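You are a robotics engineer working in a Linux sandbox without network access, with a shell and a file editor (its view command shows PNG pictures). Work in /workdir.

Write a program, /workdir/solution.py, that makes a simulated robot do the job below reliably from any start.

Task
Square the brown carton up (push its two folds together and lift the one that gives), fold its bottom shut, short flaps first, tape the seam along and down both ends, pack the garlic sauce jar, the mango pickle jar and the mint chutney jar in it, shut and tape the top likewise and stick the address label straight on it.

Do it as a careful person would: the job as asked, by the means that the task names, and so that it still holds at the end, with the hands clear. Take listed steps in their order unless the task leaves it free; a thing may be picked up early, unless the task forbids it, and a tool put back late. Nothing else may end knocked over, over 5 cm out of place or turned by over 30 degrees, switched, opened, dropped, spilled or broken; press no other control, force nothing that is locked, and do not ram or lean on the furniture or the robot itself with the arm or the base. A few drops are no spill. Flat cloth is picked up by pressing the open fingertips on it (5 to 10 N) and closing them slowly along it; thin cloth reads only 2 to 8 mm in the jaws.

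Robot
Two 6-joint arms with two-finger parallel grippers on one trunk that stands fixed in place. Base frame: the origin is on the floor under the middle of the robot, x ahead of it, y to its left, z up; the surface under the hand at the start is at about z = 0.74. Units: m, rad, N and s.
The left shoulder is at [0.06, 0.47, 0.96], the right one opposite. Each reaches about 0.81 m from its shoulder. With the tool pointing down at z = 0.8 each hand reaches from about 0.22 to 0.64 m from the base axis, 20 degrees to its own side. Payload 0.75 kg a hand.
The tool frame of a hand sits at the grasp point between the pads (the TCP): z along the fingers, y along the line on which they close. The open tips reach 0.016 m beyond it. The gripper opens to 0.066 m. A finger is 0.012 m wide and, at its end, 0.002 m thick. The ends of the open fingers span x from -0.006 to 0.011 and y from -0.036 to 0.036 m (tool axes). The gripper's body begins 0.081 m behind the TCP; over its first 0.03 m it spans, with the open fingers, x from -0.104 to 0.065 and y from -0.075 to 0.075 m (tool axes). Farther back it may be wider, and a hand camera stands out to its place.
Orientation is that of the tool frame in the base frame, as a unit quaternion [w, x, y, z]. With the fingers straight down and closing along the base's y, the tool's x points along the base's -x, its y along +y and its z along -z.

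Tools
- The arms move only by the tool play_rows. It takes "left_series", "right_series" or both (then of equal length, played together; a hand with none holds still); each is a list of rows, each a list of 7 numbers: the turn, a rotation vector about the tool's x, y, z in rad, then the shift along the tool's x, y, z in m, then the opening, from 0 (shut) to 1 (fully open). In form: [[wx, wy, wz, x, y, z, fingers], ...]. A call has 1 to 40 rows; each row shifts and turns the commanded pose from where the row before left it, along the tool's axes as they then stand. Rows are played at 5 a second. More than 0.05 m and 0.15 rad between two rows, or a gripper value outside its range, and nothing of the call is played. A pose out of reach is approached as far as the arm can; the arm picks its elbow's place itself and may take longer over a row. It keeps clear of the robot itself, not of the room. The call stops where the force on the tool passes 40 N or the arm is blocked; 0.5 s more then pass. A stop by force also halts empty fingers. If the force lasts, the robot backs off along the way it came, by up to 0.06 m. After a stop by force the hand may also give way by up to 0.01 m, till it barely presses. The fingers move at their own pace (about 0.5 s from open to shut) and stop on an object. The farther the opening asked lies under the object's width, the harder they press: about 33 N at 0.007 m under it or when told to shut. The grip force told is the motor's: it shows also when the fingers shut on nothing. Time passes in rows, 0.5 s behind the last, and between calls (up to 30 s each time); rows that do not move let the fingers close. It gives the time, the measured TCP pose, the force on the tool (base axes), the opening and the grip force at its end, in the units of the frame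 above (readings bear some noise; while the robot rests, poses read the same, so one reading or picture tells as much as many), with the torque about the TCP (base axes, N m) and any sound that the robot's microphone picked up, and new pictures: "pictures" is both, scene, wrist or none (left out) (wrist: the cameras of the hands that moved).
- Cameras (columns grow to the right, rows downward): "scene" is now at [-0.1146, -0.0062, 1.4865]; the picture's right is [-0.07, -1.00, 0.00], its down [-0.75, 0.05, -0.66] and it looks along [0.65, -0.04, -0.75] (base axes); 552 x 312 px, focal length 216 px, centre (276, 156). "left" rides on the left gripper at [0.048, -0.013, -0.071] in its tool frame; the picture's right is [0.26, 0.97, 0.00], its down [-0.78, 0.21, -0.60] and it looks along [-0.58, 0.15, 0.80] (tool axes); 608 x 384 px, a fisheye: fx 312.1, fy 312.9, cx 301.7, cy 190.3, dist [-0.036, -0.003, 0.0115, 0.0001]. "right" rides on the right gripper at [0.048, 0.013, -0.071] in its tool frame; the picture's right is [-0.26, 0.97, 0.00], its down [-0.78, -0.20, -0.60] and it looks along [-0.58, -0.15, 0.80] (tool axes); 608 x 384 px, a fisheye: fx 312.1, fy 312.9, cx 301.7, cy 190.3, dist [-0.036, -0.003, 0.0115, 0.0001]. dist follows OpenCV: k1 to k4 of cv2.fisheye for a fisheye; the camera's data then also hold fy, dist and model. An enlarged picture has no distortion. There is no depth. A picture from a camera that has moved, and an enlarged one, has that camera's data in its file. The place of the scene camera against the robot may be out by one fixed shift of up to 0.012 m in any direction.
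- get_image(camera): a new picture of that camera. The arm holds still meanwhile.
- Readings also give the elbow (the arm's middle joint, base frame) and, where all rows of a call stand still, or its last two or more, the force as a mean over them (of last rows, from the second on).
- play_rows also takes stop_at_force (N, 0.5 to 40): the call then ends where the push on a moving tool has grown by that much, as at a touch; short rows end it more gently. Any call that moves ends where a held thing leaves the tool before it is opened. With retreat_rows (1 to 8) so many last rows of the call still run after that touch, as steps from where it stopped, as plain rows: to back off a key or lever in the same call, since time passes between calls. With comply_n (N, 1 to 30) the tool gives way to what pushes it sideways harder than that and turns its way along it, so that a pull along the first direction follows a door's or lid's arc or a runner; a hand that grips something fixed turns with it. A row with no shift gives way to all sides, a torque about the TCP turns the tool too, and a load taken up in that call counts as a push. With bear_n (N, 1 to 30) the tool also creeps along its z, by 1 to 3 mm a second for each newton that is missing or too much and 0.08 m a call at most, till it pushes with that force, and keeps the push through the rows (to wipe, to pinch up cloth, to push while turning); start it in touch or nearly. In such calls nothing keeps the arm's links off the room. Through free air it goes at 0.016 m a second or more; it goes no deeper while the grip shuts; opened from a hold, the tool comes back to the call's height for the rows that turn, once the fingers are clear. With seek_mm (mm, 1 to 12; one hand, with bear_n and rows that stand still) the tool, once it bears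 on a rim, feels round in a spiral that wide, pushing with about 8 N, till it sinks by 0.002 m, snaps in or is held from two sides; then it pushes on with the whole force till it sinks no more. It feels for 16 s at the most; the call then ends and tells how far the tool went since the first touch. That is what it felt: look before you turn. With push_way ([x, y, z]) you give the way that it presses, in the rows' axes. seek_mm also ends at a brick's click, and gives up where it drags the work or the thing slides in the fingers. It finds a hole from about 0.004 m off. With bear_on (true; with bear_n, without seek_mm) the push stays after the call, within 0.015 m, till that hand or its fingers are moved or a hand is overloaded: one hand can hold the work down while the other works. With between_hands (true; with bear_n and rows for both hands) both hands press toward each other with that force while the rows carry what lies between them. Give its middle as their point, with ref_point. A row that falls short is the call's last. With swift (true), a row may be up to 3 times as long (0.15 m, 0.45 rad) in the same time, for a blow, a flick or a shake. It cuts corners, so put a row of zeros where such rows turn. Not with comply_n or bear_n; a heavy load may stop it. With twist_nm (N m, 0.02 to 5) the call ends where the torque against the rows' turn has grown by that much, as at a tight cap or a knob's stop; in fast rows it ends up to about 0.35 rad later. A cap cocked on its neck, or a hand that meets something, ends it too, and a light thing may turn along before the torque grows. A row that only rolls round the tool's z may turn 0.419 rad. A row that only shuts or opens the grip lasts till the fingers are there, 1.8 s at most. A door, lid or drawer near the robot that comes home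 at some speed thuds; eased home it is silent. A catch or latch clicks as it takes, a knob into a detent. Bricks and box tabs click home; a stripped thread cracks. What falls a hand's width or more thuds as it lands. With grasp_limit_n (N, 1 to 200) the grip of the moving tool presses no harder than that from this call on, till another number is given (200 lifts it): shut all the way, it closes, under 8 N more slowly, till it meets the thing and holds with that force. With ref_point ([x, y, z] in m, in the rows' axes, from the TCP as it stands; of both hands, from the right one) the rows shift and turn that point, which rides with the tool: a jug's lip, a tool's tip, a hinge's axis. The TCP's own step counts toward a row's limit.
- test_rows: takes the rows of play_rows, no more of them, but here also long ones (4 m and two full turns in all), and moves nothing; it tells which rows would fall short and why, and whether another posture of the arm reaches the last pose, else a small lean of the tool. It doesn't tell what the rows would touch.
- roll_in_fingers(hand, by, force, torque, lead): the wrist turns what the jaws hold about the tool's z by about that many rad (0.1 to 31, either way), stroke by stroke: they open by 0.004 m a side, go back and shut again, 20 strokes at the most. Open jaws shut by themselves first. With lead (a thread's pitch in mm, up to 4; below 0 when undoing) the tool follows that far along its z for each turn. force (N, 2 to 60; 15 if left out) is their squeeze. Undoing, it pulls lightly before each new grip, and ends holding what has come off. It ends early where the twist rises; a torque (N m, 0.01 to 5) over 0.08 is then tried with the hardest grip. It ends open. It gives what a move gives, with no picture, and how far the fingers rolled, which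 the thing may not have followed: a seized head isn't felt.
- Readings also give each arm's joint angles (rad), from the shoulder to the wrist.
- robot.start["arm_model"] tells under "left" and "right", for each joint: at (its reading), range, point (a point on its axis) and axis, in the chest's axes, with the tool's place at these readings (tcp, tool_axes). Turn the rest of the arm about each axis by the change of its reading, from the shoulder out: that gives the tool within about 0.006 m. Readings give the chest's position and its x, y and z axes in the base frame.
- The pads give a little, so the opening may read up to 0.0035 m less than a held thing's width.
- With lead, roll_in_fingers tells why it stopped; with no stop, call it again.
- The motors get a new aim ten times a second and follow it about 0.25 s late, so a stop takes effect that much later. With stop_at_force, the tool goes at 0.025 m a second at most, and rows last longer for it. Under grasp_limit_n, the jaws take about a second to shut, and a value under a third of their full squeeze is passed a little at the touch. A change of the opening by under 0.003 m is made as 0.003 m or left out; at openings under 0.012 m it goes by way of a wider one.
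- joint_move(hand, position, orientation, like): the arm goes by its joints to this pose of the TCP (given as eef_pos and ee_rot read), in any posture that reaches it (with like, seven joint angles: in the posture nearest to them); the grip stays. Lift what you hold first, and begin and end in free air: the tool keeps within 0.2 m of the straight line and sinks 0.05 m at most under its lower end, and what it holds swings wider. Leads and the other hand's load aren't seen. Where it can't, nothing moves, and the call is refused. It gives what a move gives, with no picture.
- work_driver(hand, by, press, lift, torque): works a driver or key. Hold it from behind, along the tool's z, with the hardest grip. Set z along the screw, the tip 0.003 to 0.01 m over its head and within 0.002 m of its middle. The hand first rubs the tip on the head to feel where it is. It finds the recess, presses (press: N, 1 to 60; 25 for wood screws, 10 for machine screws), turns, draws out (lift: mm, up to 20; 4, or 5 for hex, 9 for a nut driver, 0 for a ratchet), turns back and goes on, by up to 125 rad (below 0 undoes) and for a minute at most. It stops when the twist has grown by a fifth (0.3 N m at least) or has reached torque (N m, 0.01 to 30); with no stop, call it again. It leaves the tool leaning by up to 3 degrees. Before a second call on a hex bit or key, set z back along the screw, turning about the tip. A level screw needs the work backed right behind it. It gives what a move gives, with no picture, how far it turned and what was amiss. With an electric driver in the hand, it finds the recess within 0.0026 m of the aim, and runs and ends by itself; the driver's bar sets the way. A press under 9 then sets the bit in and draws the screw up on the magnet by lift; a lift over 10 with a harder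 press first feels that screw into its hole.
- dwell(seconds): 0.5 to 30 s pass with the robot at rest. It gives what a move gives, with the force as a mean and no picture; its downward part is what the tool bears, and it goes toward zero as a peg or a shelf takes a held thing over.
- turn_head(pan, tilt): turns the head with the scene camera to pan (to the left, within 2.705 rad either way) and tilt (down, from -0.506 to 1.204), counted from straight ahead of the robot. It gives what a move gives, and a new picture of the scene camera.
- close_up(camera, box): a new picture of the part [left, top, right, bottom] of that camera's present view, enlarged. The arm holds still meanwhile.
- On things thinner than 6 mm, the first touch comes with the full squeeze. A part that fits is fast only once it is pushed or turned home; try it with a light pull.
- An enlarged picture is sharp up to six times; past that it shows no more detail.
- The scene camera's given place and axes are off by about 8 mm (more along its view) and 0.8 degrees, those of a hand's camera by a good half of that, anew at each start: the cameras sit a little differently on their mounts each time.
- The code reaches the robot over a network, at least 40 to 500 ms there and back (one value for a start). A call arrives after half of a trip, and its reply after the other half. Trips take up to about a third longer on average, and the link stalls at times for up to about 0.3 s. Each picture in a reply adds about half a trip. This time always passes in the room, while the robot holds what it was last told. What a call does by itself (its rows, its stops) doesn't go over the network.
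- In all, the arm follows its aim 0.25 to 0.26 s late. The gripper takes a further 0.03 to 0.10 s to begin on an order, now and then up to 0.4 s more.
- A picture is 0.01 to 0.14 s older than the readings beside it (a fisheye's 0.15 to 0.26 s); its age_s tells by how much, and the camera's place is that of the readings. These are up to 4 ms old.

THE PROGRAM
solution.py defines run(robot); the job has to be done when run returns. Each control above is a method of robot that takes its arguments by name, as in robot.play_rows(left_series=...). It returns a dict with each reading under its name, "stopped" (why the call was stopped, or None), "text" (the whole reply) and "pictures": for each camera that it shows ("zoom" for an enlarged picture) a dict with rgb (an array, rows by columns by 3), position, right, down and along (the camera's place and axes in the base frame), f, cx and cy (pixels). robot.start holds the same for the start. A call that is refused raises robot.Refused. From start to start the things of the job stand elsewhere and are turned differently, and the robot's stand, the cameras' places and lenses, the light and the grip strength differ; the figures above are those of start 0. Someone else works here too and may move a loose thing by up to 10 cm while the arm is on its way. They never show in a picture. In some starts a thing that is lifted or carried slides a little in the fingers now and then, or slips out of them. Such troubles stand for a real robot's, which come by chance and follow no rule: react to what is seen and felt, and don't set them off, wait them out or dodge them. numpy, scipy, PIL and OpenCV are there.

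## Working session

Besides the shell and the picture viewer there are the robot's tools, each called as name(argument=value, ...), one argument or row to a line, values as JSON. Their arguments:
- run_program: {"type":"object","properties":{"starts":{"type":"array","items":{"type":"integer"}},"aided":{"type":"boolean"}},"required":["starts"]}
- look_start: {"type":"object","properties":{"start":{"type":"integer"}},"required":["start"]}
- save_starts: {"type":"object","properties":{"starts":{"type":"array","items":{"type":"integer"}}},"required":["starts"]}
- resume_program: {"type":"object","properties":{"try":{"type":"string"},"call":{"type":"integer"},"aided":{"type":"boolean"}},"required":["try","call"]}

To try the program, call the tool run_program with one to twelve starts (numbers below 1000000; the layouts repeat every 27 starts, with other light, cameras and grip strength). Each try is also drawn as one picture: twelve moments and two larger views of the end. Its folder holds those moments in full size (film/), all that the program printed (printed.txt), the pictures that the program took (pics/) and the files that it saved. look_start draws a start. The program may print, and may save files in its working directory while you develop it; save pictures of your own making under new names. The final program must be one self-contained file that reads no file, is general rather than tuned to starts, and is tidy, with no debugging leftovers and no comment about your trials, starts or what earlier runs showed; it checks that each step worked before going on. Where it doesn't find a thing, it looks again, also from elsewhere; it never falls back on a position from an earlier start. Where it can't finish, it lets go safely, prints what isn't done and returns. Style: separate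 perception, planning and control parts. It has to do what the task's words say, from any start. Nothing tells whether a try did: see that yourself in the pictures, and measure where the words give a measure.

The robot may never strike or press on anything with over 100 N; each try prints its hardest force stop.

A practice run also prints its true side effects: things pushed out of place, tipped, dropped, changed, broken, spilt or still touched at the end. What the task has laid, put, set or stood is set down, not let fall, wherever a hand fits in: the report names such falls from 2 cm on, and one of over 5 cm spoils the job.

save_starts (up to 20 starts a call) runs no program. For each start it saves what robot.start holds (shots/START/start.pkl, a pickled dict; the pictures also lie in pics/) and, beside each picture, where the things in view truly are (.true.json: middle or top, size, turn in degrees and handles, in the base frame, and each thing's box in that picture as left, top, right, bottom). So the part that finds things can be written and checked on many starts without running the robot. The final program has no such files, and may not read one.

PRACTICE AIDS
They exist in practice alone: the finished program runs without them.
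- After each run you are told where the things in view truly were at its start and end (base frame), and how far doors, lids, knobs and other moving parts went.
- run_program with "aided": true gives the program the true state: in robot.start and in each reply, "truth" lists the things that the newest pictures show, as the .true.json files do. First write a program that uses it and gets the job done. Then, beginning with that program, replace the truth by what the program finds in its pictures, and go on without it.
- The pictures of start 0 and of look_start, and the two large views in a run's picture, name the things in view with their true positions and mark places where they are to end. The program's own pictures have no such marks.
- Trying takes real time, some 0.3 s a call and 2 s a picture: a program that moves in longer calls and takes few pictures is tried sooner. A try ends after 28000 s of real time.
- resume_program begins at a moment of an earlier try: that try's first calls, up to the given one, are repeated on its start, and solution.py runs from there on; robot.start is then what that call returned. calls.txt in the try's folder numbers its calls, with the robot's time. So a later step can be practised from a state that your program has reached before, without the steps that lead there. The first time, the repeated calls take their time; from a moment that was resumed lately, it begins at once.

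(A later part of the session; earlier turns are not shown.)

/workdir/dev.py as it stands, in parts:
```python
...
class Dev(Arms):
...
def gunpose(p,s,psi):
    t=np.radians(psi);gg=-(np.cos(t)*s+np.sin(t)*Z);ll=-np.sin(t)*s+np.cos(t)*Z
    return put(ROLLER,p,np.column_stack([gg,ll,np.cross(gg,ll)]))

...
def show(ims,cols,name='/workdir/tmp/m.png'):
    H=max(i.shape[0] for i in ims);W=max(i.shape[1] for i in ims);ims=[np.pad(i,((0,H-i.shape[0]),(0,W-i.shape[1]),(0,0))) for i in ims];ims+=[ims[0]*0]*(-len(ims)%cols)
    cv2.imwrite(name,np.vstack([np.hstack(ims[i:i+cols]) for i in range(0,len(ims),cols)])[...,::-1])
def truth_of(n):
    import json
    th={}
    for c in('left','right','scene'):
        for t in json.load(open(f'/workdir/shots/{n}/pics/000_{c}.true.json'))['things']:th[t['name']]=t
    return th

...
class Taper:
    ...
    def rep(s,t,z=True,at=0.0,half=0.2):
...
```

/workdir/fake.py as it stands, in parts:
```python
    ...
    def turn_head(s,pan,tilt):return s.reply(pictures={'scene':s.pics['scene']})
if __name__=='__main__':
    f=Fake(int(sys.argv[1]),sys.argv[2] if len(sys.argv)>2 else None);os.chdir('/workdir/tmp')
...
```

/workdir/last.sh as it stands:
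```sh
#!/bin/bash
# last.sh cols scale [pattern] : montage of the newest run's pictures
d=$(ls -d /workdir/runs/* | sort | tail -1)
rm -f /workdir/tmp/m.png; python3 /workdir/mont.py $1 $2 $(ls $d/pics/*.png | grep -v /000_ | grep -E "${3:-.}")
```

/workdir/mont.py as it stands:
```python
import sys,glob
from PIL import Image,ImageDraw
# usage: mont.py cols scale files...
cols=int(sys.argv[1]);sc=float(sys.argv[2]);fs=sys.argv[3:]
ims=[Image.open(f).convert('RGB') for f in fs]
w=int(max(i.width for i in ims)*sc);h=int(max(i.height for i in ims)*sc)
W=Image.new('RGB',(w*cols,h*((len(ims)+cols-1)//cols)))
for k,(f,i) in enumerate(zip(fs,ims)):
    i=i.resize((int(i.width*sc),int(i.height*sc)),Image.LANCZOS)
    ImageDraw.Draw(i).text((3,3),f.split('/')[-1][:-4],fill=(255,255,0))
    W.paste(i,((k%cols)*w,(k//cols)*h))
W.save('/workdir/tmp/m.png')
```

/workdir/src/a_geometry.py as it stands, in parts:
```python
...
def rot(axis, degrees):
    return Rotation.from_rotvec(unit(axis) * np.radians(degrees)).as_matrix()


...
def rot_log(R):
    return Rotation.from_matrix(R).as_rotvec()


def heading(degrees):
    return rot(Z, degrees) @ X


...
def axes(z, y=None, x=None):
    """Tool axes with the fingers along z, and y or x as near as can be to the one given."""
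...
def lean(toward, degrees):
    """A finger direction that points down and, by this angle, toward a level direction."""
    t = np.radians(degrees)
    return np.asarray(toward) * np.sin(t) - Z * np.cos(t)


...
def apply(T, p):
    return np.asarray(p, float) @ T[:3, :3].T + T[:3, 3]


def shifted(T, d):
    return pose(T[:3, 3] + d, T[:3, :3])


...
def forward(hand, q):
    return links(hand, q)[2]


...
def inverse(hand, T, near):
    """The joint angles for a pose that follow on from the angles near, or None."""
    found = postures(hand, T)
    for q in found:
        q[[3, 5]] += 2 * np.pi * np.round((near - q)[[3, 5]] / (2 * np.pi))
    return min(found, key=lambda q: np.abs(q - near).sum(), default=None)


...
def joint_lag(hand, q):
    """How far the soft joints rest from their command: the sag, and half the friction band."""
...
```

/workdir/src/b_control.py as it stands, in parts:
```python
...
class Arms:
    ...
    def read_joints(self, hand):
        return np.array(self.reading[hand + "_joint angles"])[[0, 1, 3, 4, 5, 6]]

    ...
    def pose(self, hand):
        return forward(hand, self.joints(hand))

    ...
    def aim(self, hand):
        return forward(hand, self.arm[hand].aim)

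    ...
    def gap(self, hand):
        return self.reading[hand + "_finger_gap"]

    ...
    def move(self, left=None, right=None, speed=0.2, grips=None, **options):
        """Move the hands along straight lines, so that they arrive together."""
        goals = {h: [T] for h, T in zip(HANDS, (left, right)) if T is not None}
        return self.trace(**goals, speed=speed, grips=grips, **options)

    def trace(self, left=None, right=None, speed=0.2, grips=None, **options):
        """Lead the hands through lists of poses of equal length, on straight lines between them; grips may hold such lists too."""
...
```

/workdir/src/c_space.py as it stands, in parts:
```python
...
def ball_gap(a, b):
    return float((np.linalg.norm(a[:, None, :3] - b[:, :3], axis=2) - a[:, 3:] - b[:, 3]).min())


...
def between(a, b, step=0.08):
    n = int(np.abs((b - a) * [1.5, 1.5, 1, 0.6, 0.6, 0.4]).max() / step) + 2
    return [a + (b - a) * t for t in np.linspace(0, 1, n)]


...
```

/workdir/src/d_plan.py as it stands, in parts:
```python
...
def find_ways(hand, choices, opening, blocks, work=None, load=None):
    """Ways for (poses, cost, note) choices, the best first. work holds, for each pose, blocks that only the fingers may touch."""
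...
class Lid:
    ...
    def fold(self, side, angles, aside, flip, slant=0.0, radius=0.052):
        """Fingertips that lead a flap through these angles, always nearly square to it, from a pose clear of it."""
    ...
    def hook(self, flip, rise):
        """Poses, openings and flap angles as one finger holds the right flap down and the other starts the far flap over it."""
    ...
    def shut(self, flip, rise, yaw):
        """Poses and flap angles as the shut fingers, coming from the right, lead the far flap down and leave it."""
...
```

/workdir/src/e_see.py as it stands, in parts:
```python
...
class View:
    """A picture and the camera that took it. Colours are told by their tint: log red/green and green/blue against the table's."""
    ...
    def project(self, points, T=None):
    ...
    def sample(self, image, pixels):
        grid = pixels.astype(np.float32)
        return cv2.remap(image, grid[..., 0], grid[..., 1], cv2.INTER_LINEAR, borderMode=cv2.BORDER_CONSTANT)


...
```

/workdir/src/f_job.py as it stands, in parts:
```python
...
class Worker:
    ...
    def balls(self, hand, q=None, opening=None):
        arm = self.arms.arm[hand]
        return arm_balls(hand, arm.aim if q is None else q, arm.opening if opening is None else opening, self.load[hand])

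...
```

resume_program(
  try="059_start0",
  call=187,
  aided=true,
)

```text
start 0: the program ran to its end; ended at 331 s after 22 calls; force stops 0; side effects: tape gun is still touched; picture: runs/060_start0/film.png
truly, at the start (base frame, m): brown carton middle [0.442, -0.068, 0.742], turned -69.0 degrees; garlic sauce jar middle [0.42, 0.348, 0.782], turned -90.0 degrees; brown carton inside top [0.401, -0.085, 0.813], turned -69.0 degrees; mango pickle jar middle [0.42, 0.268, 0.782], turned -90.0 degrees; mint chutney jar middle [0.42, 0.188, 0.782], turned -90.0 degrees; address label middle [0.56, 0.224, 0.815], turned -101.0 degrees; brown carton left bottom flap middle [0.353, -0.066, 0.748], turned to 0.0 degrees (shut 90.0, open 0.0); brown carton front bottom flap middle [0.362, -0.1, 0.742], turned to 0.0 degrees (shut 90.0, open 0.0); brown carton left wall middle [0.429, -0.036, 0.748], turned to 2.0 degrees (shut 90.0, open 0.0); brown carton left top flap middle [0.506, -0.006, 0.748], turned to 0.0 degrees (shut 90.0, open 0.0); brown carton front top flap middle [0.523, -0.037, 0.742], turned to 0.0 degrees (shut 90.0, open 0.0); brown carton back bottom flap middle [0.413, -0.23, 0.751], turned to 0.0 degrees (shut 90.0, open 0.0); brown carton back wall middle [0.493, -0.199, 0.751], turned to 178.0 degrees (shut 90.0, open 0.0); preserves board middle [0.42, 0.268, 0.744], turned -90.0 degrees; brown carton back top flap middle [0.574, -0.167, 0.751], turned to 0.0 degrees (shut 90.0, open 0.0); label feeder middle [0.592, 0.217, 0.777], turned -101.0 degrees
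truly, at the end (base frame, m): brown carton middle [0.323, -0.297, 0.861], turned -93.0 degrees; garlic sauce jar middle [0.42, 0.348, 0.782], turned -90.0 degrees; brown carton inside top [0.394, -0.3, 0.906], turned -93.0 degrees; mango pickle jar middle [0.42, 0.268, 0.782], turned -90.0 degrees; mint chutney jar middle [0.42, 0.188, 0.782], turned -90.0 degrees; address label middle [0.56, 0.224, 0.815], turned -101.0 degrees; red tape gun middle [0.386, -0.415, 1.254], turned -107.0 degrees; striped tea towel middle [0.016, 0.63, 0.987], its own corners [[0.157, 0.637, 0.862], [-0.118, 0.643, 0.861], [-0.118, 0.621, 0.87], [0.156, 0.625, 0.869]], 6% lying open; brown carton right bottom flap middle [0.392, -0.374, 0.908], turned to 89.9 degrees (shut 90.0, open 0.0); brown carton back bottom flap middle [0.43, -0.307, 0.912], turned to 90.2 degrees (shut 90.0, open 0.0); brown carton front bottom flap middle [0.358, -0.299, 0.912], turned to 90.2 degrees (shut 90.0, open 0.0); preserves board middle [0.42, 0.268, 0.744], turned -90.0 degrees; brown carton left bottom flap middle [0.396, -0.232, 0.908], turned to 89.9 degrees (shut 90.0, open 0.0); brown carton right wall middle [0.389, -0.41, 0.861], turned to 87.9 degrees (shut 90.0, open 0.0); brown carton back wall middle [0.466, -0.309, 0.861], turned to 92.1 degrees (shut 90.0, open 0.0)
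truly, parts that move: brown carton left bottom flap turns from 90 (shut) to 0 (open) degrees: 0 at the start, 0 to 90 on the way, 89.9 at the end; brown carton front bottom flap turns from 90 (shut) to 0 (open) degrees: 0 at the start, 0 to 90.4 on the way, 90.2 at the end; brown carton left wall turns from 90 (shut) to 0 (open) degrees: 2 at the start, 2 to 87.9 on the way, 87.9 at the end; brown carton left top flap turns from 90 (shut) to 0 (open) degrees: 0 at the start, 0 to 0 on the way, 0 at the end; brown carton front top flap turns from 90 (shut) to 0 (open) degrees: 0 at the start, -1.4 to 1.1 on the way, 0.9 at the end; brown carton back bottom flap turns from 90 (shut) to 0 (open) degrees: 0 at the start, 0 to 90.3 on the way, 90.2 at the end; brown carton back wall turns from 90 (shut) to 0 (open) degrees: 178 at the start, 92.1 to 178 on the way, 92.1 at the end; brown carton back top flap turns from 90 (shut) to 0 (open) degrees: 0 at the start, 0 to 0 on the way, 0 at the end
 [((-1, 70), 0.3), ((-1, 70), 0.3), ((-1, 80), 0.17), ((-1, 80), 0.17)]
K [ 0.3957 -0.2907  0.8608] yaw -93.9 z [-0.0004 -0.009  -1.    ] n 7 res 0.0023
saved moved t 305.0
NOTE ['heard: rip']
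press sq=87.9 bb=90.3 fb=90.3 lb=89.9 rb=89.9 C[0.324, -0.283, 0.861] y-94 t90 l e[ 1  0 -4] F[ 7 -1  5] r e[-2  2  8] F[ 0  4 10]
     read roller s 0.0192 r -0.0025 up 0.0167 psi 59.3 true s 0.0140 r 0.0043 up 0.0131 beta 18.8
hover sq=87.9 bb=90.3 fb=90.3 lb=89.9 rb=89.9 C[0.325, -0.283, 0.861] y-94 t90 l e[ 0  0 -5] F[ 5 -2  3] r e[-4 -1 -3] F[ -6 -16  -6]
     read roller s 0.0752 r 0.0048 up 0.0168 psi 50.6 true s 0.0703 r 0.0121 up 0.0132 beta 18.6
NOTE ['heard: snap, rip, rip']
edge sq=87.9 bb=90.3 fb=90.2 lb=89.9 rb=89.9 C[0.325, -0.283, 0.861] y-94 t90 l e[ 0  0 -5] F[ 4 -2  2] r e[-3  0  3] F[ -8 -22  -1]
     read roller s 0.0982 r 0.0014 up 0.0134 psi 24.2 true s 0.0914 r 0.0078 up 0.0131 beta 18.9
down sq=87.9 bb=90.2 fb=90.2 lb=89.9 C[0.323, -0.295, 0.861] y-93 t90 l e[ 0  0 -5] F[ 4 -1  1] r e[-3  1 -3] F[ 2  8 -1]
     read roller s 0.1159 r 0.0029 up -0.0549 psi 20.6 true s 0.1089 r 0.0101 up -0.0598 beta 18.8
saved down t 319.2
30 sq=87.9 bb=90.2 fb=90.2 lb=89.9 rb=89.9 C[0.323, -0.297, 0.861] y-93 t90 l e[ 0  0 -5] F[ 3 -1  1] r e[-4  1 -4] F[ 7 25 -9]
     read roller s 0.1179 r 0.0039 up -0.0564 psi 30.8 
40 sq=87.9 bb=90.2 fb=90.2 lb=89.9 rb=89.9 C[0.323, -0.297, 0.861] y-93 t90 l e[ 0  0 -5] F[ 3 -1  1] r e[-2  1 -3] F[ 6 21 -8]
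     read roller s 0.1179 r 0.0026 up -0.0543 psi 40.5 
50 sq=87.9 bb=90.2 fb=90.2 lb=89.9 rb=89.9 C[0.323, -0.297, 0.861] y-93 t90 l e[ 0  0 -5] F[ 4 -1  0] r e[-3 -1 -2] F[ 6 20 -7]
     read roller s 0.1158 r 0.0027 up -0.0530 psi 50.4 
NOTE ['heard: snap']
away sq=87.9 bb=90.2 fb=90.2 lb=89.9 rb=89.9 C[0.323, -0.297, 0.861] y-93 t90 l e[-1  1 -5] F[ 3 -1  1] r e[-1  2 -3] F[  0   0 -12]
     read roller s -0.0987 r 0.0025 up 0.1971 psi 79.9 true s -0.0996 r 0.0070 up 0.1932 beta 18.6
```

```bash
cd /workdir && ./last.sh 3 0.8; cat runs/060_start0/calls.txt | tail -23
```

```text
187 284.9 s get_image
188 285.9 s joint_move
189 286.8 s joint_move
190 287.8 s play_rows
191 289.5 s play_rows
192 298.0 s play_rows
193 302.9 s play_rows
194 303.1 s close_up
195 305.0 s play_rows
196 306.9 s play_rows
197 307.0 s close_up
198 311.0 s play_rows
199 311.1 s close_up
200 314.9 s play_rows
201 315.1 s close_up
202 319.2 s play_rows
203 319.4 s close_up
204 320.9 s play_rows
205 322.7 s play_rows
206 324.4 s play_rows
207 328.0 s play_rows
208 330.3 s play_rows
209 330.5 s close_up
```

View /workdir/tmp/m.png

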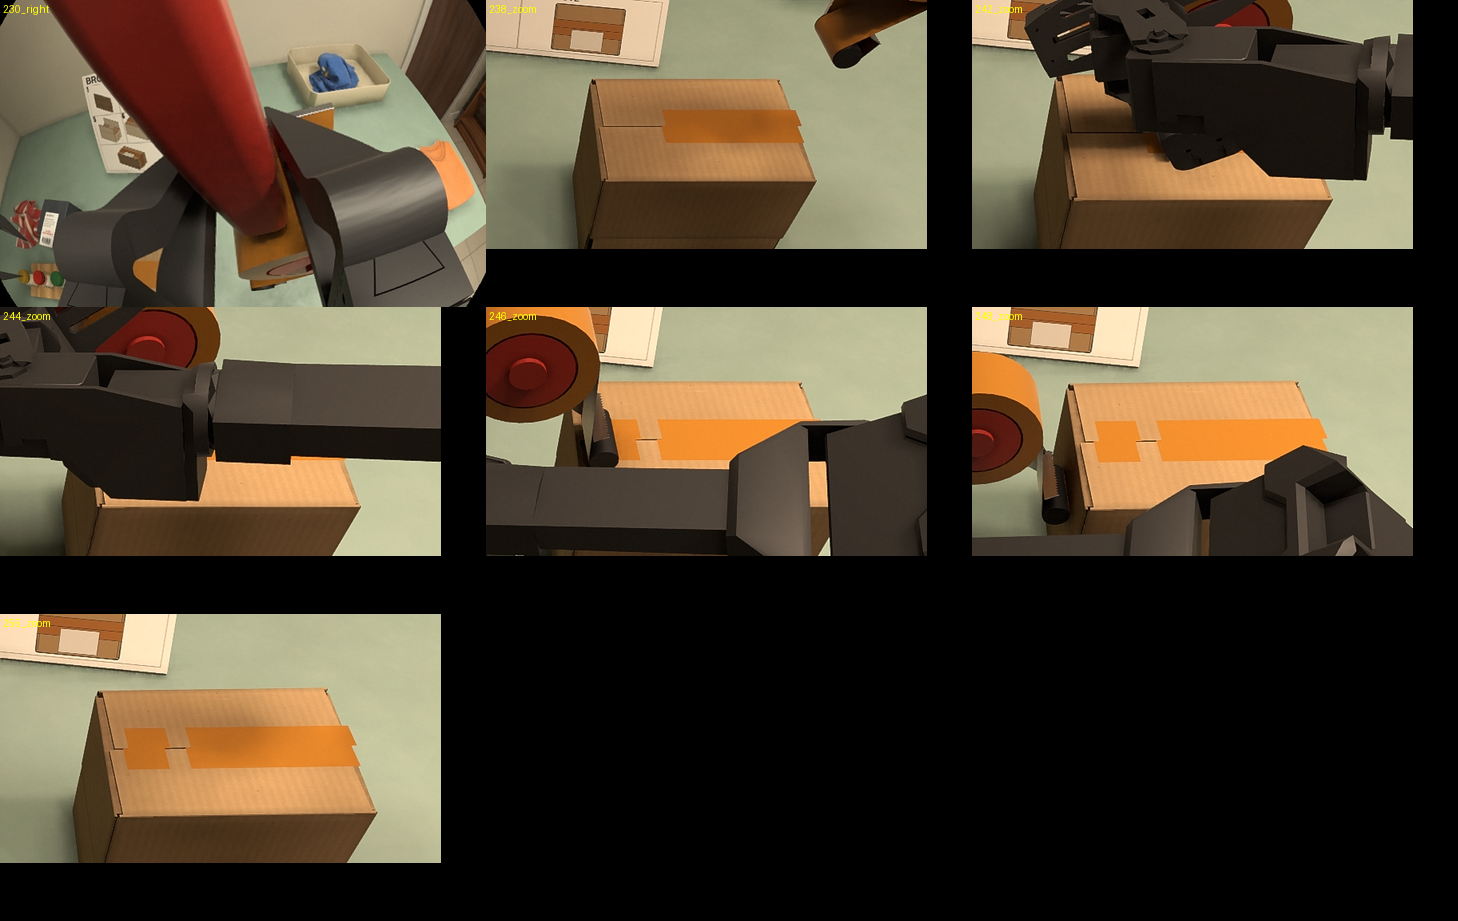

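```bash
cd /workdir
cat > tmp/edges.py <<'E'
import sys;sys.path.insert(0,'/workdir')
from dev import *
ims=[];out={}
gx,gy=np.meshgrid(np.arange(0.1,0.9,0.005),np.arange(0.7,-0.8,-0.005),indexing='ij')
for n in range(27):
    st=pickle.load(open(f'/workdir/shots/{n}/start.pkl','rb'));v=View(st['pictures']['scene'])
    px=v.project(np.dstack([gx,gy,gx*0+0.74]));top=v.sample(v.rgb,px);t=v.sample(v.tint,px);lg=v.sample(v.log[...,1],px)
    green=(np.abs(t).sum(2)<0.12)&(lg>3.9)
    first=np.array([gx[np.argmax(c&np.roll(c,-1)&np.roll(c,-2)),0] if c.any() else 9 for c in green.T]);y=gy[0];m=(np.abs(y+0.05)<0.35)&(first<0.45)
    A=np.c_[np.ones(m.sum()),y[m]];w=np.ones(m.sum())
    for _ in range(30):
        p=np.linalg.lstsq(A*w[:,None],first[m]*w,rcond=None)[0];r=first[m]-A@p;w=1/(1+(np.maximum(r,0)/0.005)**2)
    th=truth_of(n);g=lambda k:th.get(k,{}).get('centre',[0,0,0])[:2]+[th.get(k,{}).get('yaw',0)]
    lf=[k for k in th if 'leaf' in k or 'card' in k or 'instr' in k]
    out[n]=p;print(n,'edge %.3f %+.2f'%tuple(p),'carton',g('brown carton'),'gun',g('red tape gun'),'board',g('preserves board'),'leaf',g(lf[0]) if lf else None)
    ims.append(top[::-1])
pickle.dump(out,open('/workdir/tmp/edges.pkl','wb'));show(ims[:24],4)
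E
python3 tmp/edges.py
```

```text
0 edge 0.260 -0.00 carton [0.442, -0.068, -69.0] gun [0, 0, 0] board [0.42, 0.268, -90.0] leaf None
1 edge 0.271 +0.01 carton [0.475, -0.11, -97.0] gun [0, 0, 0] board [0.403, 0.172, -115.0] leaf None
2 edge 0.333 +0.01 carton [0.498, -0.118, -84.0] gun [0, 0, 0] board [0.435, 0.202, 80.0] leaf None
3 edge 0.214 -0.02 carton [0.486, -0.062, -97.0] gun [0, 0, 0] board [0.325, 0.337, -81.0] leaf None
4 edge 0.212 +0.00 carton [0.438, -0.125, -83.0] gun [0, 0, 0] board [0.332, 0.148, 88.0] leaf None
5 edge 0.197 -0.01 carton [0.456, -0.092, -88.0] gun [0, 0, 0] board [0.398, 0.222, -101.0] leaf None
6 edge 0.225 -0.02 carton [0.399, -0.104, -76.0] gun [0, 0, 0] board [0.372, 0.253, -75.0] leaf None
7 edge 0.210 +0.00 carton [0.456, 0.012, -129.0] gun [0, 0, 0] board [0.347, 0.287, -56.0] leaf None
8 edge 0.230 +0.00 carton [0.453, -0.021, -78.0] gun [0, 0, 0] board [0.331, 0.254, 76.0] leaf None
9 edge 0.224 -0.01 carton [0.46, -0.098, -114.0] gun [0, 0, 0] board [0.34, 0.265, -67.0] leaf None
10 edge 0.213 -0.01 carton [0.439, -0.092, -77.0] gun [0, 0, 0] board [0.334, 0.306, -93.0] leaf None
11 edge 0.225 +0.00 carton [0.438, -0.055, -65.0] gun [0, 0, 0] board [0.353, 0.314, -102.0] leaf None
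12 edge 0.224 -0.01 carton [0.401, -0.124, -99.0] gun [0, 0, 0] board [0.348, 0.158, 95.0] leaf None
13 edge 0.283 +0.01 carton [0.461, -0.12, -102.0] gun [0, 0, 0] board [0.412, 0.308, 71.0] leaf None
14 edge 0.280 +0.00 carton [0.464, -0.107, -76.0] gun [0, 0, 0] board [0.409, 0.268, 65.0] leaf None
15 edge 0.196 -0.01 carton [0.435, 0.023, -96.0] gun [0, 0, 0] board [0.324, 0.275, -96.0] leaf None
16 edge 0.220 -0.01 carton [0.429, -0.054, -112.0] gun [0, 0, 0] board [0.345, 0.305, 137.0] leaf None
17 edge 0.262 -0.01 carton [0.471, -0.099, -62.0] gun [0, 0, 0] board [0.401, 0.241, -101.0] leaf None
18 edge 0.282 -0.01 carton [0.459, -0.13, -109.0] gun [0, 0, 0] board [0.398, 0.101, -176.0] leaf None
19 edge 0.218 -0.01 carton [0.516, -0.033, -96.0] gun [0, 0, 0] board [0.325, 0.261, -98.0] leaf None
20 edge 0.259 -0.01 carton [0, 0, 0] gun [0, 0, 0] board [0.44, 0.223, 77.0] leaf None
21 edge 0.233 -0.01 carton [0.412, -0.125, -65.0] gun [0, 0, 0] board [0.381, 0.25, -88.0] leaf None
22 edge 0.221 +0.00 carton [0.449, -0.103, -82.0] gun [0, 0, 0] board [0.375, 0.157, 76.0] leaf None
23 edge 0.214 -0.01 carton [0.402, -0.087, -63.0] gun [0, 0, 0] board [0.367, 0.212, 107.0] leaf None
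24 edge 0.236 -0.01 carton [0.434, -0.082, -69.0] gun [0, 0, 0] board [0.317, 0.236, -98.0] leaf None
25 edge 0.284 -0.01 carton [0.438, -0.071, -93.0] gun [0, 0, 0] board [0.394, 0.235, -52.0] leaf None
26 edge 0.222 -0.00 carton [0.416, -0.14, -125.0] gun [0, 0, 0] board [0.357, 0.141, -64.0] leaf None
```

View /workdir/tmp/m.png

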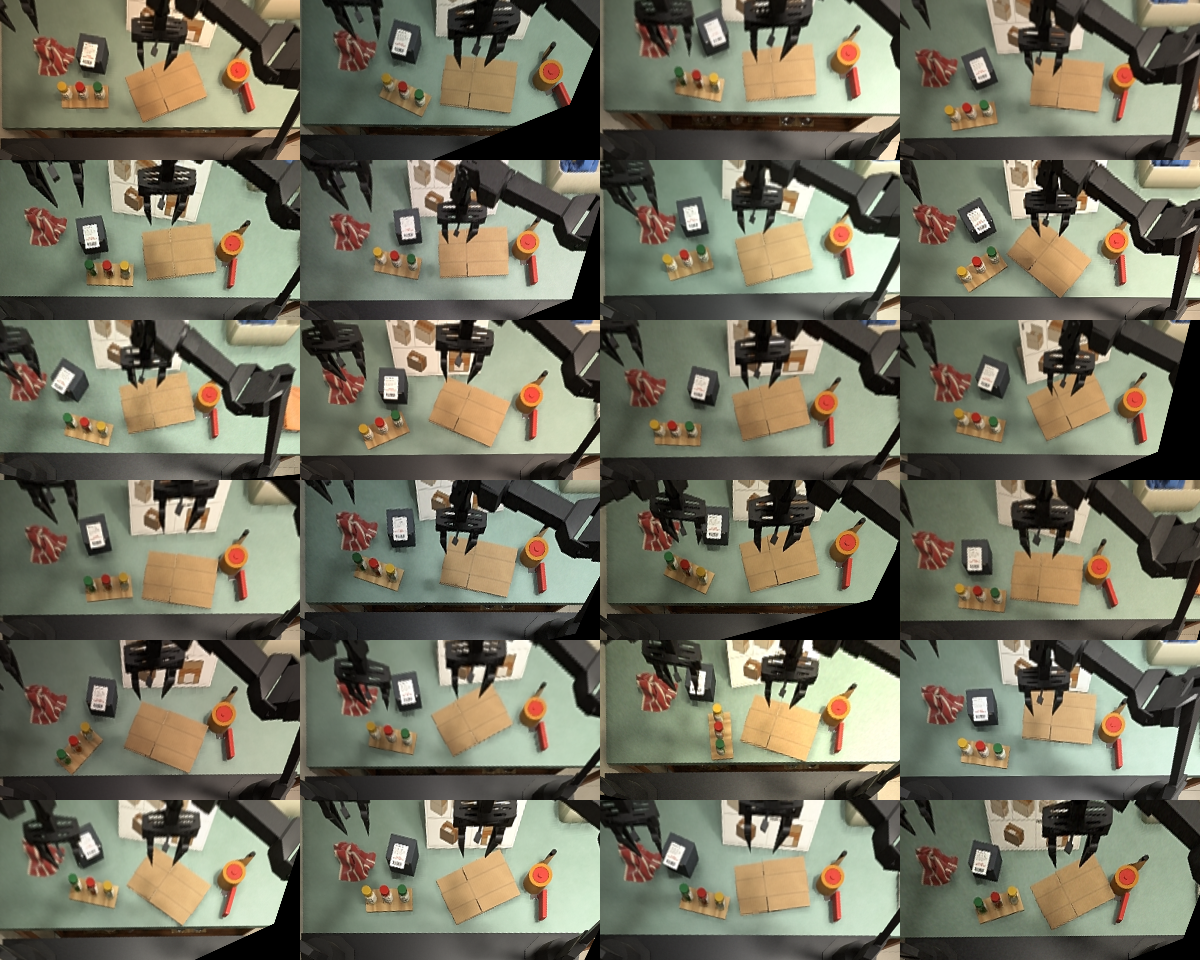

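```bash
cd /workdir && cat > tmp/reach3.py <<'E'
import sys;sys.path.insert(0,'/workdir')
from dev import *
GUN=np.array([[0.035+0.03*np.cos(t),0.008+0.03*np.sin(t),0,0.031] for t in np.arange(6)*1.047]+[[0.1415,-0.0505,r,0.015] for r in(-0.016,0.016)]+[[0.105,-0.035,r,0.02] for r in(-0.012,0.012)]+[[g,-0.017,0,0.018] for g in(-0.05,-0.08,-0.11,-0.14)])
def grip(beta,flip):return pose([-0.042 if beta>=0 else -0.048,-0.017,-0.007],axes(lean(X,beta),y=flip*Y))
def gunway(c,sg,top,beta,flip,pe):
    s=heading(sg);H=grip(beta,flip);load=np.column_stack([apply(np.linalg.inv(H),GUN[:,:3]),GUN[:,3]])
    keys=[(-0.14,-0.04,95),(-0.12,-0.04,95),(-0.12,0.0,95),(-0.105,0.012,90),(-0.05,0.012,75),(0.02,0.012,50),(0.06,0.012,35),(0.109,0.012,pe),(0.121,-0.04,pe),(0.14,-0.04,pe+10),(0.13,0.04,50)]
    P=[gunpose(np.r_[c,top+up]+a*s,s,psi)@H for a,up,psi in keys]
    w=find_ways('right',[(P,0,(beta,flip,pe))],0.3,[],None,load)
    return w[0] if w else None
def holds(c,sg,top,spots,turns,leans):
    s=heading(sg);r=np.cross(Z,s);ch=[]
    for (a,side),turn,ln,f in itertools.product(spots,turns,leans,(1,-1)):
        d=rot(Z,turn)@-s;R=axes(lean(d,ln),y=f*np.cross(Z,d));p=np.r_[c,top]+a*s+side*r
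        ch.append(([put([0,0,TIP],p+h*Z,R) for h in(0.07,0)],0.002*ln,(a,side,turn,ln,f)))
    return find_ways('left',ch,1.0,[])
def pair(ls,balls):
    b=(-9,None)
    for l in ls:
        if l.merit<=b[0]:break
        m=min(l.merit,ball_gap(np.vstack(l.balls),balls)/0.03)
        if m>b[0]:b=(m,l.note)
    return b
def folds(c,sg,top):
    K=pose(np.r_[c,top-0.052],rot(Z,sg-180));lids={'right':Lid(K),'left':Lid(K@pose([0,0,0],rot(Z,180)))};out=[]
    A=[0,30,60,102]
    out.append(min(max([w.merit for w in find_ways(h,[(Lid(K).fold(sd,A,0*Y,f),0,f) for f in(1,-1)],0.8,[])],default=0) for h,sd in(('left',LEFT),('right',RIGHT))))
    out.append(min(max([w.merit for f in(1,-1) for t in(33,40) for w in find_ways(h,[(lid.hook(f,t)[0],0,0)],1.0,[])],default=0) for h,lid in lids.items()))
    out.append(min(max([w.merit for f in(1,-1) for y in(15,30) for w in find_ways(h,[(lid.shut(f,45,y)[0],0,0)],0.0,[])],default=0) for h,lid in lids.items()))
    return out
if __name__=='__main__':
  for sg,x,y in itertools.product((100,115,130,145),(0.37,0.41,0.45),(-0.10,-0.14,-0.18)):
    c=np.array([x,y]);line='s%d (%.2f,%.2f)'%(sg,x,y);ok=True
    for top in(0.913,0.845):
        h1=holds(c,sg,top,[(0.03,0),(0.06,0)],(-15,0,15),(30,40,50));h2=holds(c,sg,top,[(a,sd) for a in(-0.03,0.01,0.05) for sd in(0,-0.035)],(-90,-60,-30,0),(25,40,55))
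        b=(-9,)
        for beta,pe in itertools.product((-10,5,19),(8,22)):
            g=max((gunway(c,sg,top,beta,f,pe) for f in(1,-1)),key=lambda w:w.merit if w else -1)
            if g:
                p1=pair(h1,np.vstack(g.balls[:5]));p2=pair(h2,np.vstack(g.balls[7:10]));m=min(g.merit,p1[0],p2[0])
                if m>b[0]:b=(m,g.note,round(float(g.merit),2),round(float(p1[0]),2),round(float(p2[0]),2),p2[1])
        line+='  | %.2f %s fold %s'%(b[0],b[1:],np.round(folds(c,sg,top),2))
        if b[0]<0.1:ok=False;break
    if ok:print(line,flush=True)
E
time python3 tmp/reach3.py
```

```text
s115 (0.37,-0.14)  | 0.37 ((5, -1, 8), 0.55, 0.94, 0.37, (0.01, 0, -30, 40, -1)) fold [0.43 0.68 1.  ]  | 0.13 ((19, -1, 22), 0.13, 0.94, 0.51, (-0.03, -0.035, -30, 55, 1)) fold [0.16 0.27 1.  ]
s115 (0.41,-0.10)  | 0.37 ((-10, -1, 8), 0.77, 0.94, 0.37, (0.01, -0.035, -30, 40, 1)) fold [0. 0. 0.]  | 0.28 ((-10, -1, 22), 0.3, 0.94, 0.28, (0.01, -0.035, 0, 25, 1)) fold [0.   0.36 0.  ]
real	0m11.086s
user	0m11.093s
sys	0m0.119s
```

```bash
cd /workdir && cat > tmp/reach4.py <<'E'
import sys;sys.path.insert(0,'/workdir/tmp')
from reach3 import *
for sg,x,y in itertools.product((100,120,140,160,180),(0.34,0.38,0.42),(-0.08,-0.13,-0.18)):
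    c=np.array([x,y]);line='s%d (%.2f,%.2f)'%(sg,x,y)
    for top in(0.913,0.845):
        h1=holds(c,sg,top,[(0.03,0),(0.06,0)],(-30,-15,0,15),(30,40,50));h2=holds(c,sg,top,[(a,sd) for a in(-0.03,0.01,0.05) for sd in(0,-0.035)],(-90,-60,-30,0),(25,40,55))
        b=(-9,None)
        for beta,pe in itertools.product((-10,5,19),(8,22,28)):
            g=max((gunway(c,sg,top,beta,f,pe) for f in(1,-1)),key=lambda w:w.merit if w else -1)
            if g and g.merit>b[0]:b=(g.merit,g)
        g=b[1]
        line+=' | h1 %.2f h2 %.2f'%(h1[0].merit if h1 else 0,h2[0].merit if h2 else 0)
        if g:line+=' g %.2f %s p2 %.2f'%(g.merit,g.note,pair(h2,np.vstack(g.balls[7:10]))[0])
    print(line,np.round(folds(c,sg,0.913),1),flush=True)
E
time python3 tmp/reach4.py
```

```text
s100 (0.34,-0.08) | h1 0.94 h2 0.95 g 0.15 (-10, 1, 28) p2 -0.03 | h1 0.94 h2 0.95 [1.  0.2 1. ]
s100 (0.34,-0.13) | h1 0.94 h2 0.95 g 1.00 (-10, 1, 22) p2 -0.28 | h1 0.94 h2 0.95 g 0.50 (-10, 1, 28) p2 -0.03 [0.  0.5 1. ]
s100 (0.34,-0.18) | h1 0.93 h2 0.92 g 1.00 (-10, 1, 22) p2 -0.75 | h1 0.94 h2 0.92 g 0.67 (5, 1, 28) p2 -0.71 [0.  0.8 1. ]
s100 (0.38,-0.08) | h1 0.94 h2 0.95 | h1 0.94 h2 0.95 [1.  0.3 1. ]
s100 (0.38,-0.13) | h1 0.94 h2 0.92 g 1.00 (-10, 1, 28) p2 -1.10 | h1 0.94 h2 0.95 g 0.64 (-10, 1, 28) p2 -0.49 [0.  0.5 1. ]
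s100 (0.38,-0.18) | h1 0.92 h2 0.92 g 1.00 (-10, -1, 8) p2 -0.77 | h1 0.94 h2 0.92 g 1.00 (5, -1, 28) p2 -0.87 [0.  0.8 0.9]
s100 (0.42,-0.08) | h1 0.94 h2 0.95 | h1 0.94 h2 0.95 [1.  0.5 0.1]
s100 (0.42,-0.13) | h1 0.94 h2 0.92 g 1.00 (-10, 1, 28) p2 -1.16 | h1 0.94 h2 0.92 g 0.51 (-10, 1, 28) p2 -1.09 [0.  0.7 1. ]
s100 (0.42,-0.18) | h1 0.92 h2 0.89 g 1.00 (-10, -1, 8) p2 -1.18 | h1 0.92 h2 0.92 g 0.97 (-10, -1, 28) p2 -1.16 [0.  1.  0.3]
s120 (0.34,-0.08) | h1 0.94 h2 0.95 g 1.00 (-10, -1, 22) p2 0.92 | h1 0.94 h2 0.95 g 0.47 (5, -1, 28) p2 0.92 [0.2 0.4 0.6]
s120 (0.34,-0.13) | h1 0.94 h2 0.95 g 1.00 (-10, -1, 22) p2 0.83 | h1 0.94 h2 0.95 g 0.66 (19, -1, 28) p2 0.81 [0.5 0.7 1. ]
s120 (0.34,-0.18) | h1 0.94 h2 0.92 g 1.00 (-10, -1, 22) p2 0.16 | h1 0.94 h2 0.92 g 0.47 (5, -1, 28) p2 0.47 [0. 1. 0.]
s120 (0.38,-0.08) | h1 0.94 h2 0.95 g 1.00 (-10, -1, 22) p2 0.83 | h1 0.94 h2 0.95 g 0.49 (19, -1, 28) p2 0.92 [0.2 0.1 0. ]
s120 (0.38,-0.13) | h1 0.94 h2 0.93 g 1.00 (-10, -1, 22) p2 0.77 | h1 0.94 h2 0.95 g 0.47 (5, -1, 28) p2 0.70 [0.4 0.7 0.2]
s120 (0.38,-0.18) | h1 0.92 h2 0.92 g 1.00 (-10, -1, 22) p2 -0.11 | h1 0.94 h2 0.92 g 0.47 (5, -1, 28) p2 -0.21 [0. 1. 0.]
s120 (0.42,-0.08) | h1 0.94 h2 0.95 g 1.00 (-10, -1, 22) p2 0.31 | h1 0.94 h2 0.95 g 0.56 (5, -1, 28) p2 0.57 [0.4 0.  0. ]
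s120 (0.42,-0.13) | h1 0.94 h2 0.92 g 1.00 (-10, -1, 22) p2 -0.11 | h1 0.94 h2 0.95 g 0.56 (5, -1, 28) p2 0.18 [0 0 0]
s120 (0.42,-0.18) | h1 0.92 h2 0.89 g 1.00 (-10, -1, 22) p2 -0.62 | h1 0.92 h2 0.92 g 0.56 (5, -1, 28) p2 -0.21 [0 0 0]
s140 (0.34,-0.08) | h1 0.94 h2 0.95 g 1.00 (-10, -1, 22) p2 0.95 | h1 0.94 h2 0.95 g 0.39 (5, -1, 28) p2 0.95 [0.5 0.  0. ]
s140 (0.34,-0.13) | h1 0.94 h2 0.95 g 1.00 (-10, -1, 22) p2 0.92 | h1 0.94 h2 0.95 g 0.39 (5, -1, 28) p2 0.92 [0.3 0.  0. ]
s140 (0.34,-0.18) | h1 0.92 h2 0.92 g 1.00 (-10, -1, 22) p2 0.89 | h1 0.94 h2 0.95 g 0.39 (5, -1, 28) p2 0.89 [0 0 0]
s140 (0.38,-0.08) | h1 0.94 h2 0.95 g 1.00 (-10, -1, 22) p2 0.92 | h1 0.94 h2 0.95 g 0.47 (5, -1, 28) p2 0.95 [0 0 0]
s140 (0.38,-0.13) | h1 0.94 h2 0.95 g 1.00 (-10, -1, 22) p2 0.89 | h1 0.94 h2 0.95 g 0.47 (5, -1, 28) p2 0.92 [0 0 0]
s140 (0.38,-0.18) | h1 0.92 h2 0.92 g 1.00 (-10, -1, 22) p2 0.76 | h1 0.94 h2 0.92 g 0.47 (5, -1, 28) p2 0.70 [0 0 0]
s140 (0.42,-0.08) | h1 0.94 h2 0.95 g 1.00 (-10, -1, 22) p2 0.92 | h1 0.94 h2 0.95 g 0.47 (5, -1, 28) p2 0.92 [0 0 0]
s140 (0.42,-0.13) | h1 0.94 h2 0.92 g 1.00 (-10, -1, 22) p2 0.83 | h1 0.94 h2 0.95 g 0.47 (5, -1, 28) p2 0.82 [0 0 0]
s140 (0.42,-0.18) | h1 0.90 h2 0.92 g 1.00 (-10, -1, 22) p2 -0.00 | h1 0.92 h2 0.92 g 0.47 (5, -1, 28) p2 0.30 [0 0 0]
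s160 (0.34,-0.08) | h1 0.94 h2 0.95 g 0.94 (19, 1, 22) p2 0.95 | h1 0.94 h2 0.95 [0 0 0]
s160 (0.34,-0.13) | h1 0.94 h2 0.95 g 0.94 (-10, -1, 28) p2 0.92 | h1 0.94 h2 0.95 [0 0 0]
s160 (0.34,-0.18) | h1 0.92 h2 0.92 g 0.94 (5, -1, 22) p2 0.92 | h1 0.92 h2 0.95 [0 0 0]
s160 (0.38,-0.08) | h1 0.94 h2 0.95 g 1.00 (-10, -1, 22) p2 0.95 | h1 0.94 h2 0.95 g 0.47 (5, -1, 28) p2 0.95 [0 0 0]
s160 (0.38,-0.13) | h1 0.94 h2 0.95 g 1.00 (-10, -1, 22) p2 0.92 | h1 0.94 h2 0.95 g 0.47 (5, -1, 28) p2 0.92 [0 0 0]
s160 (0.38,-0.18) | h1 0.90 h2 0.92 g 1.00 (-10, -1, 22) p2 0.89 | h1 0.92 h2 0.92 g 0.47 (5, -1, 28) p2 0.92 [0 0 0]
s160 (0.42,-0.08) | h1 0.94 h2 0.95 g 1.00 (-10, -1, 22) p2 0.92 | h1 0.94 h2 0.95 g 0.47 (5, -1, 28) p2 0.95 [0 0 0]
s160 (0.42,-0.13) | h1 0.92 h2 0.92 g 1.00 (-10, -1, 22) p2 0.92 | h1 0.94 h2 0.95 g 0.47 (5, -1, 28) p2 0.92 [0 0 0]
s160 (0.42,-0.18) | h1 0.90 h2 0.92 g 1.00 (-10, -1, 22) p2 0.89 | h1 0.92 h2 0.92 g 0.47 (5, -1, 28) p2 0.89 [0 0 0]
s180 (0.34,-0.08) | h1 0.94 h2 0.95 g 0.88 (-10, 1, 28) p2 0.95 | h1 0.94 h2 0.95 [0 0 0]
s180 (0.34,-0.13) | h1 0.92 h2 0.95 g 0.88 (5, -1, 22) p2 0.95 | h1 0.94 h2 0.95 [0 0 0]
s180 (0.34,-0.18) | h1 0.34 h2 0.92 | h1 0.67 h2 0.92 [0 0 0]
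s180 (0.38,-0.08) | h1 0.94 h2 0.95 g 1.00 (-10, 1, 22) p2 0.95 | h1 0.94 h2 0.95 g 0.33 (5, -1, 28) p2 0.95 [0 0 0]
s180 (0.38,-0.13) | h1 0.92 h2 0.95 g 1.00 (-10, 1, 22) p2 0.92 | h1 0.92 h2 0.95 g 0.33 (5, -1, 28) p2 0.95 [0 0 0]
s180 (0.38,-0.18) | h1 -0.04 h2 0.92 g 0.77 (-10, 1, 28) p2 0.89 | h1 0.62 h2 0.92 g 0.16 (-10, 1, 28) p2 0.92 [0 0 0]
s180 (0.42,-0.08) | h1 0.94 h2 0.95 g 0.82 (-10, 1, 22) p2 0.95 | h1 0.94 h2 0.95 g 0.47 (5, 1, 28) p2 0.95 [0 0 0]
s180 (0.42,-0.13) | h1 0.90 h2 0.92 g 1.00 (-10, 1, 22) p2 0.92 | h1 0.92 h2 0.95 g 0.84 (19, -1, 28) p2 0.92 [0 0 0]
s180 (0.42,-0.18) | h1 0.00 h2 0.89 g 1.00 (-10, 1, 22) p2 0.89 | h1 0.29 h2 0.92 g 0.35 (5, -1, 28) p2 0.89 [0 0 0]
real	0m13.744s
user	0m13.819s
sys	0m0.072s
```

```bash
cd /workdir
ls runs/018_start0 runs/019_start0; cat tmp/fr2.py | head -30; python3 - <<'E'
import pickle,glob
for f in glob.glob('/workdir/runs/*/log.pkl'):
    d=pickle.load(open(f,'rb'));print(f,type(d),len(d),[type(x) for x in d[0]] if isinstance(d,list) else d.keys())
E
```

```text
runs/018_start0:
calls.txt
film
film.png
log.pkl
pics
printed.txt
solution.py

runs/019_start0:
calls.txt
film
film.png
pics
printed.txt
solution.py
import pickle,numpy as np,sys
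sys.path.insert(0,'/workdir')
from lib import *
L=pickle.load(open('runs/018_start0/log.pkl','rb'))
D=[l for l in L if l[0]=='right']
for i,(p,l) in enumerate(list(zip(D,D[1:]))[:32]):
    mv=l[3]-p[3];e=(l[3]-l[2])*1e3
    print(i+1,' '.join('%5d%s%3d'%(m*1e3,'|',x) for m,x in zip(mv,e)),np.round((l[4][:3,3]-fk('right',l[2])[0][:3,3])*1e3,1))
/workdir/runs/018_start2/log.pkl <class 'list'> 200 [<class 'str'>, <class 'numpy.ndarray'>, <class 'numpy.ndarray'>, <class 'numpy.ndarray'>, <class 'numpy.ndarray'>, <class 'list'>, <class 'list'>]
/workdir/runs/051_start0/log.pkl <class 'list'> 6 [<class 'dict'>, <class 'dict'>]
/workdir/runs/014_start1/log.pkl <class 'list'> 80 [<class 'str'>, <class 'numpy.ndarray'>, <class 'numpy.ndarray'>, <class 'numpy.ndarray'>, <class 'numpy.ndarray'>, <class 'list'>, <class 'list'>]
/workdir/runs/052_start0/log.pkl <class 'list'> 5 [<class 'dict'>, <class 'dict'>]
/workdir/runs/050_start0/log.pkl <class 'list'> 6 [<class 'dict'>, <class 'dict'>]
/workdir/runs/018_start0/log.pkl <class 'list'> 200 [<class 'str'>, <class 'numpy.ndarray'>, <class 'numpy.ndarray'>, <class 'numpy.ndarray'>, <class 'numpy.ndarray'>, <class 'list'>, <class 'list'>]
/workdir/runs/053_start0/log.pkl <class 'list'> 5 [<class 'dict'>, <class 'dict'>]
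/workdir/runs/014_start0/log.pkl <class 'list'> 80 [<class 'str'>, <class 'numpy.ndarray'>, <class 'numpy.ndarray'>, <class 'numpy.ndarray'>, <class 'numpy.ndarray'>, <class 'list'>, <class 'list'>]
/workdir/runs/018_start1/log.pkl <class 'list'> 200 [<class 'str'>, <class 'numpy.ndarray'>, <class 'numpy.ndarray'>, <class 'numpy.ndarray'>, <class 'numpy.ndarray'>, <class 'list'>, <class 'list'>]
/workdir/runs/020_start0/log.pkl <class 'list'> 102 [<class 'str'>, <class 'str'>]
```

```bash
cd /workdir && sed -n 1,40p runs/018_start0/solution.py; cat > tmp/kp.py <<'E'
import sys;sys.path.insert(0,'/workdir')
from dev import *
def jac(h,q):
    T=forward(h,q);J=np.zeros((6,6))
    for i in range(6):
        d=np.zeros(6);d[i]=1e-5;U=forward(h,q+d);J[:3,i]=(U[:3,3]-T[:3,3])/1e-5;J[3:,i]=rot_log(U[:3,:3]@T[:3,:3].T)/1e-5
    return J
for n in(0,1,2):
  L=pickle.load(open(f'runs/018_start{n}/log.pkl','rb'))
  for h in HANDS:
    D=[l for l in L if l[0]==h];lag=np.array([l[3]-l[2]-joint_lag(h,l[2])[0] for l in D]);tau=np.array([jac(h,l[3]).T@np.r_[l[5],l[6]] for l in D])
    print(n,h,[ '%.1f/%.1f(r%.2f)'%(np.polyfit(lag[:,i],tau[:,i],1)[0],1/np.polyfit(tau[:,i],lag[:,i],1)[0],np.corrcoef(lag[:,i],tau[:,i])[0,1]) for i in range(6)],np.abs(tau).mean(0).round(2))
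E
python3 tmp/kp.py
```

```text
import sys,time,pickle
sys.path.insert(0,'/workdir')
from lib import *
def run(robot):
    t0=time.time()
    b=Bot(robot)
    sync(b,'left');sync(b,'right')
    rng=np.random.default_rng(int(robot.start['left_eef_pos'][0]*1e4))
    log=[]
    Q={h:ik(h,b.cmd[h],qnow(b,h)) for h in('left','right')}
    for k in range(100):
        paths={};tq={}
        for h,m in(('left',1),('right',-1)):
            while True:
                if k%5==0:
                    p=np.array([rng.uniform(.28,.52),m*rng.uniform(.12,.4),rng.uniform(.93,1.1)])
                    z=unit(-Z+[rng.uniform(-.4,1.2),-m*rng.uniform(-.3,2.5),0])
                    q=ik(h,pose(p,frame(z,y=[0,1,0])@Rz(rng.uniform(-1,1))))
                else:
                    q=Q[h]+rng.choice([-1,1],6)*rng.uniform(0.03,0.07,6)
                if q is not None and (q>LO+.2).all() and (q<HI-.2).all() and q[4]>.4 and q[2]>.5:
                    P=fk(h,q)[0][:3,3]
                    if P[2]>0.9 and m*P[1]>0.1 and P[0]<0.55:break
            tq[h]=q
        n=int(max(np.abs(tq[h]-Q[h]).sum() for h in Q)/0.12)+1
        paths={h:[(fk(h,Q[h]+(tq[h]-Q[h])*(i+1)/n)[0],1) for i in range(n)] for h in Q}
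        r=b.play(paths)
        for h in Q:log.append((h,Q[h],tq[h],q6(r[h+'_joint angles']),b.meas(h),r[h+'_wrist_force'],r[h+'_torque']))
        Q=tq
    pickle.dump(log,open('log.pkl','wb'))
    print(time.time()-t0)
0 left ['21.5/3988.4(r0.07)', '51.6/190.4(r0.52)', '275.7/386.7(r0.84)', '16.7/1049.8(r0.13)', '19.0/3507.7(r0.07)', '-0.3/-380.7(r-0.03)'] [0.92 1.24 3.12 0.69 1.46 0.05]
0 right ['27.8/2707.6(r0.10)', '72.3/174.9(r0.64)', '248.6/361.8(r0.83)', '7.1/2231.9(r0.06)', '-24.5/-2674.9(r-0.10)', '1.4/36.4(r0.20)'] [0.94 1.64 3.1  0.73 1.3  0.05]
1 left ['69.6/774.0(r0.30)', '57.8/147.9(r0.63)', '268.5/395.7(r0.82)', '6.5/1547.7(r0.06)', '-10.4/-10886.5(r-0.03)', '1.6/44.8(r0.19)'] [0.94 1.32 2.63 0.56 1.42 0.05]
1 right ['72.6/1201.1(r0.25)', '85.7/122.3(r0.84)', '204.9/449.2(r0.68)', '3.2/3241.9(r0.03)', '30.2/1778.9(r0.13)', '0.4/179.5(r0.05)'] [0.91 1.7  2.3  0.6  1.29 0.05]
2 left ['63.3/1592.2(r0.20)', '39.9/220.6(r0.43)', '291.8/387.7(r0.87)', '-7.3/-2453.2(r-0.05)', '-14.6/-7256.0(r-0.04)', '2.2/38.1(r0.24)'] [1.02 1.43 3.49 0.61 1.9  0.05]
2 right ['47.1/2864.0(r0.13)', '70.4/108.0(r0.81)', '287.5/373.2(r0.88)', '-7.8/-3150.0(r-0.05)', '-30.8/-3396.4(r-0.10)', '2.8/33.3(r0.29)'] [1.19 1.36 2.68 0.74 1.5  0.05]
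```

```bash
cd /workdir && cat >> src/a_geometry.py <<'E'


def jacobian(hand, q, spot=(0, 0, 0)):
    """How a spot of the tool shifts (first three rows) and the tool turns with each joint."""
    T, columns = forward(hand, q), []
    for d in np.eye(6) * 1e-5:
        U = forward(hand, q + d)
        columns.append(np.r_[apply(U, spot) - apply(T, spot), rot_log(U[:3, :3] @ T[:3, :3].T)])
    return np.column_stack(columns) / 1e-5
E
cat > solution.py <<'E'
import sys
sys.path.insert(0,'/workdir')
from dev import *
def run(robot):
    b=Dev(robot,'/workdir/runs/057_start0/held.pkl');H=b.mem['H']
    K=pose([0.421,-0.083,0.861],rot(Z,-96));gun=Taper(b,K,H);rep=gun.rep
    def log(t,h='right'):
        r=b.reading;q=b.read_joints(h);qc=inverse(h,b.arm[h].command,q)
        print(t,'lag',((q-qc)*1e3).round().astype(int),'tau',(jacobian(h,q).T@np.r_[r[h+'_wrist_force'],r[h+'_torque']]).round(2),'F',r[h+'_wrist_force'],'gap',b.gap(h))
    b.move(right=gun(-0.14,-0.045,97));log('free')
    for a in(-0.125,-0.117,-0.11,-0.103,-0.096,-0.089,-0.08):
        b.move(right=gun(a,-0.045,97),speed=0.04);log(a)
    rep('pressed')
    b.trace(right=[gun(-0.135,-0.045,97),gun(-0.135,0.03,90),gun(-0.06,0.04,60)]);log('free')
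    for up in(0.03,0.022,0.018,0.014,0.01,0.005,0.0,-0.005):
        b.move(right=gun(-0.06,up,60),speed=0.04);log(up)
    rep('pressed')
    T=b.aim('left');log('l','left')
    for d in(0.005,0.01):b.move(left=shifted(T,-d*Z),speed=0.04);log('l','left')
E
python3 fake.py 0 runs/057_start0/held.pkl 2>&1 | tail -1
```

```text
dry run ok: t=20 calls=20
```

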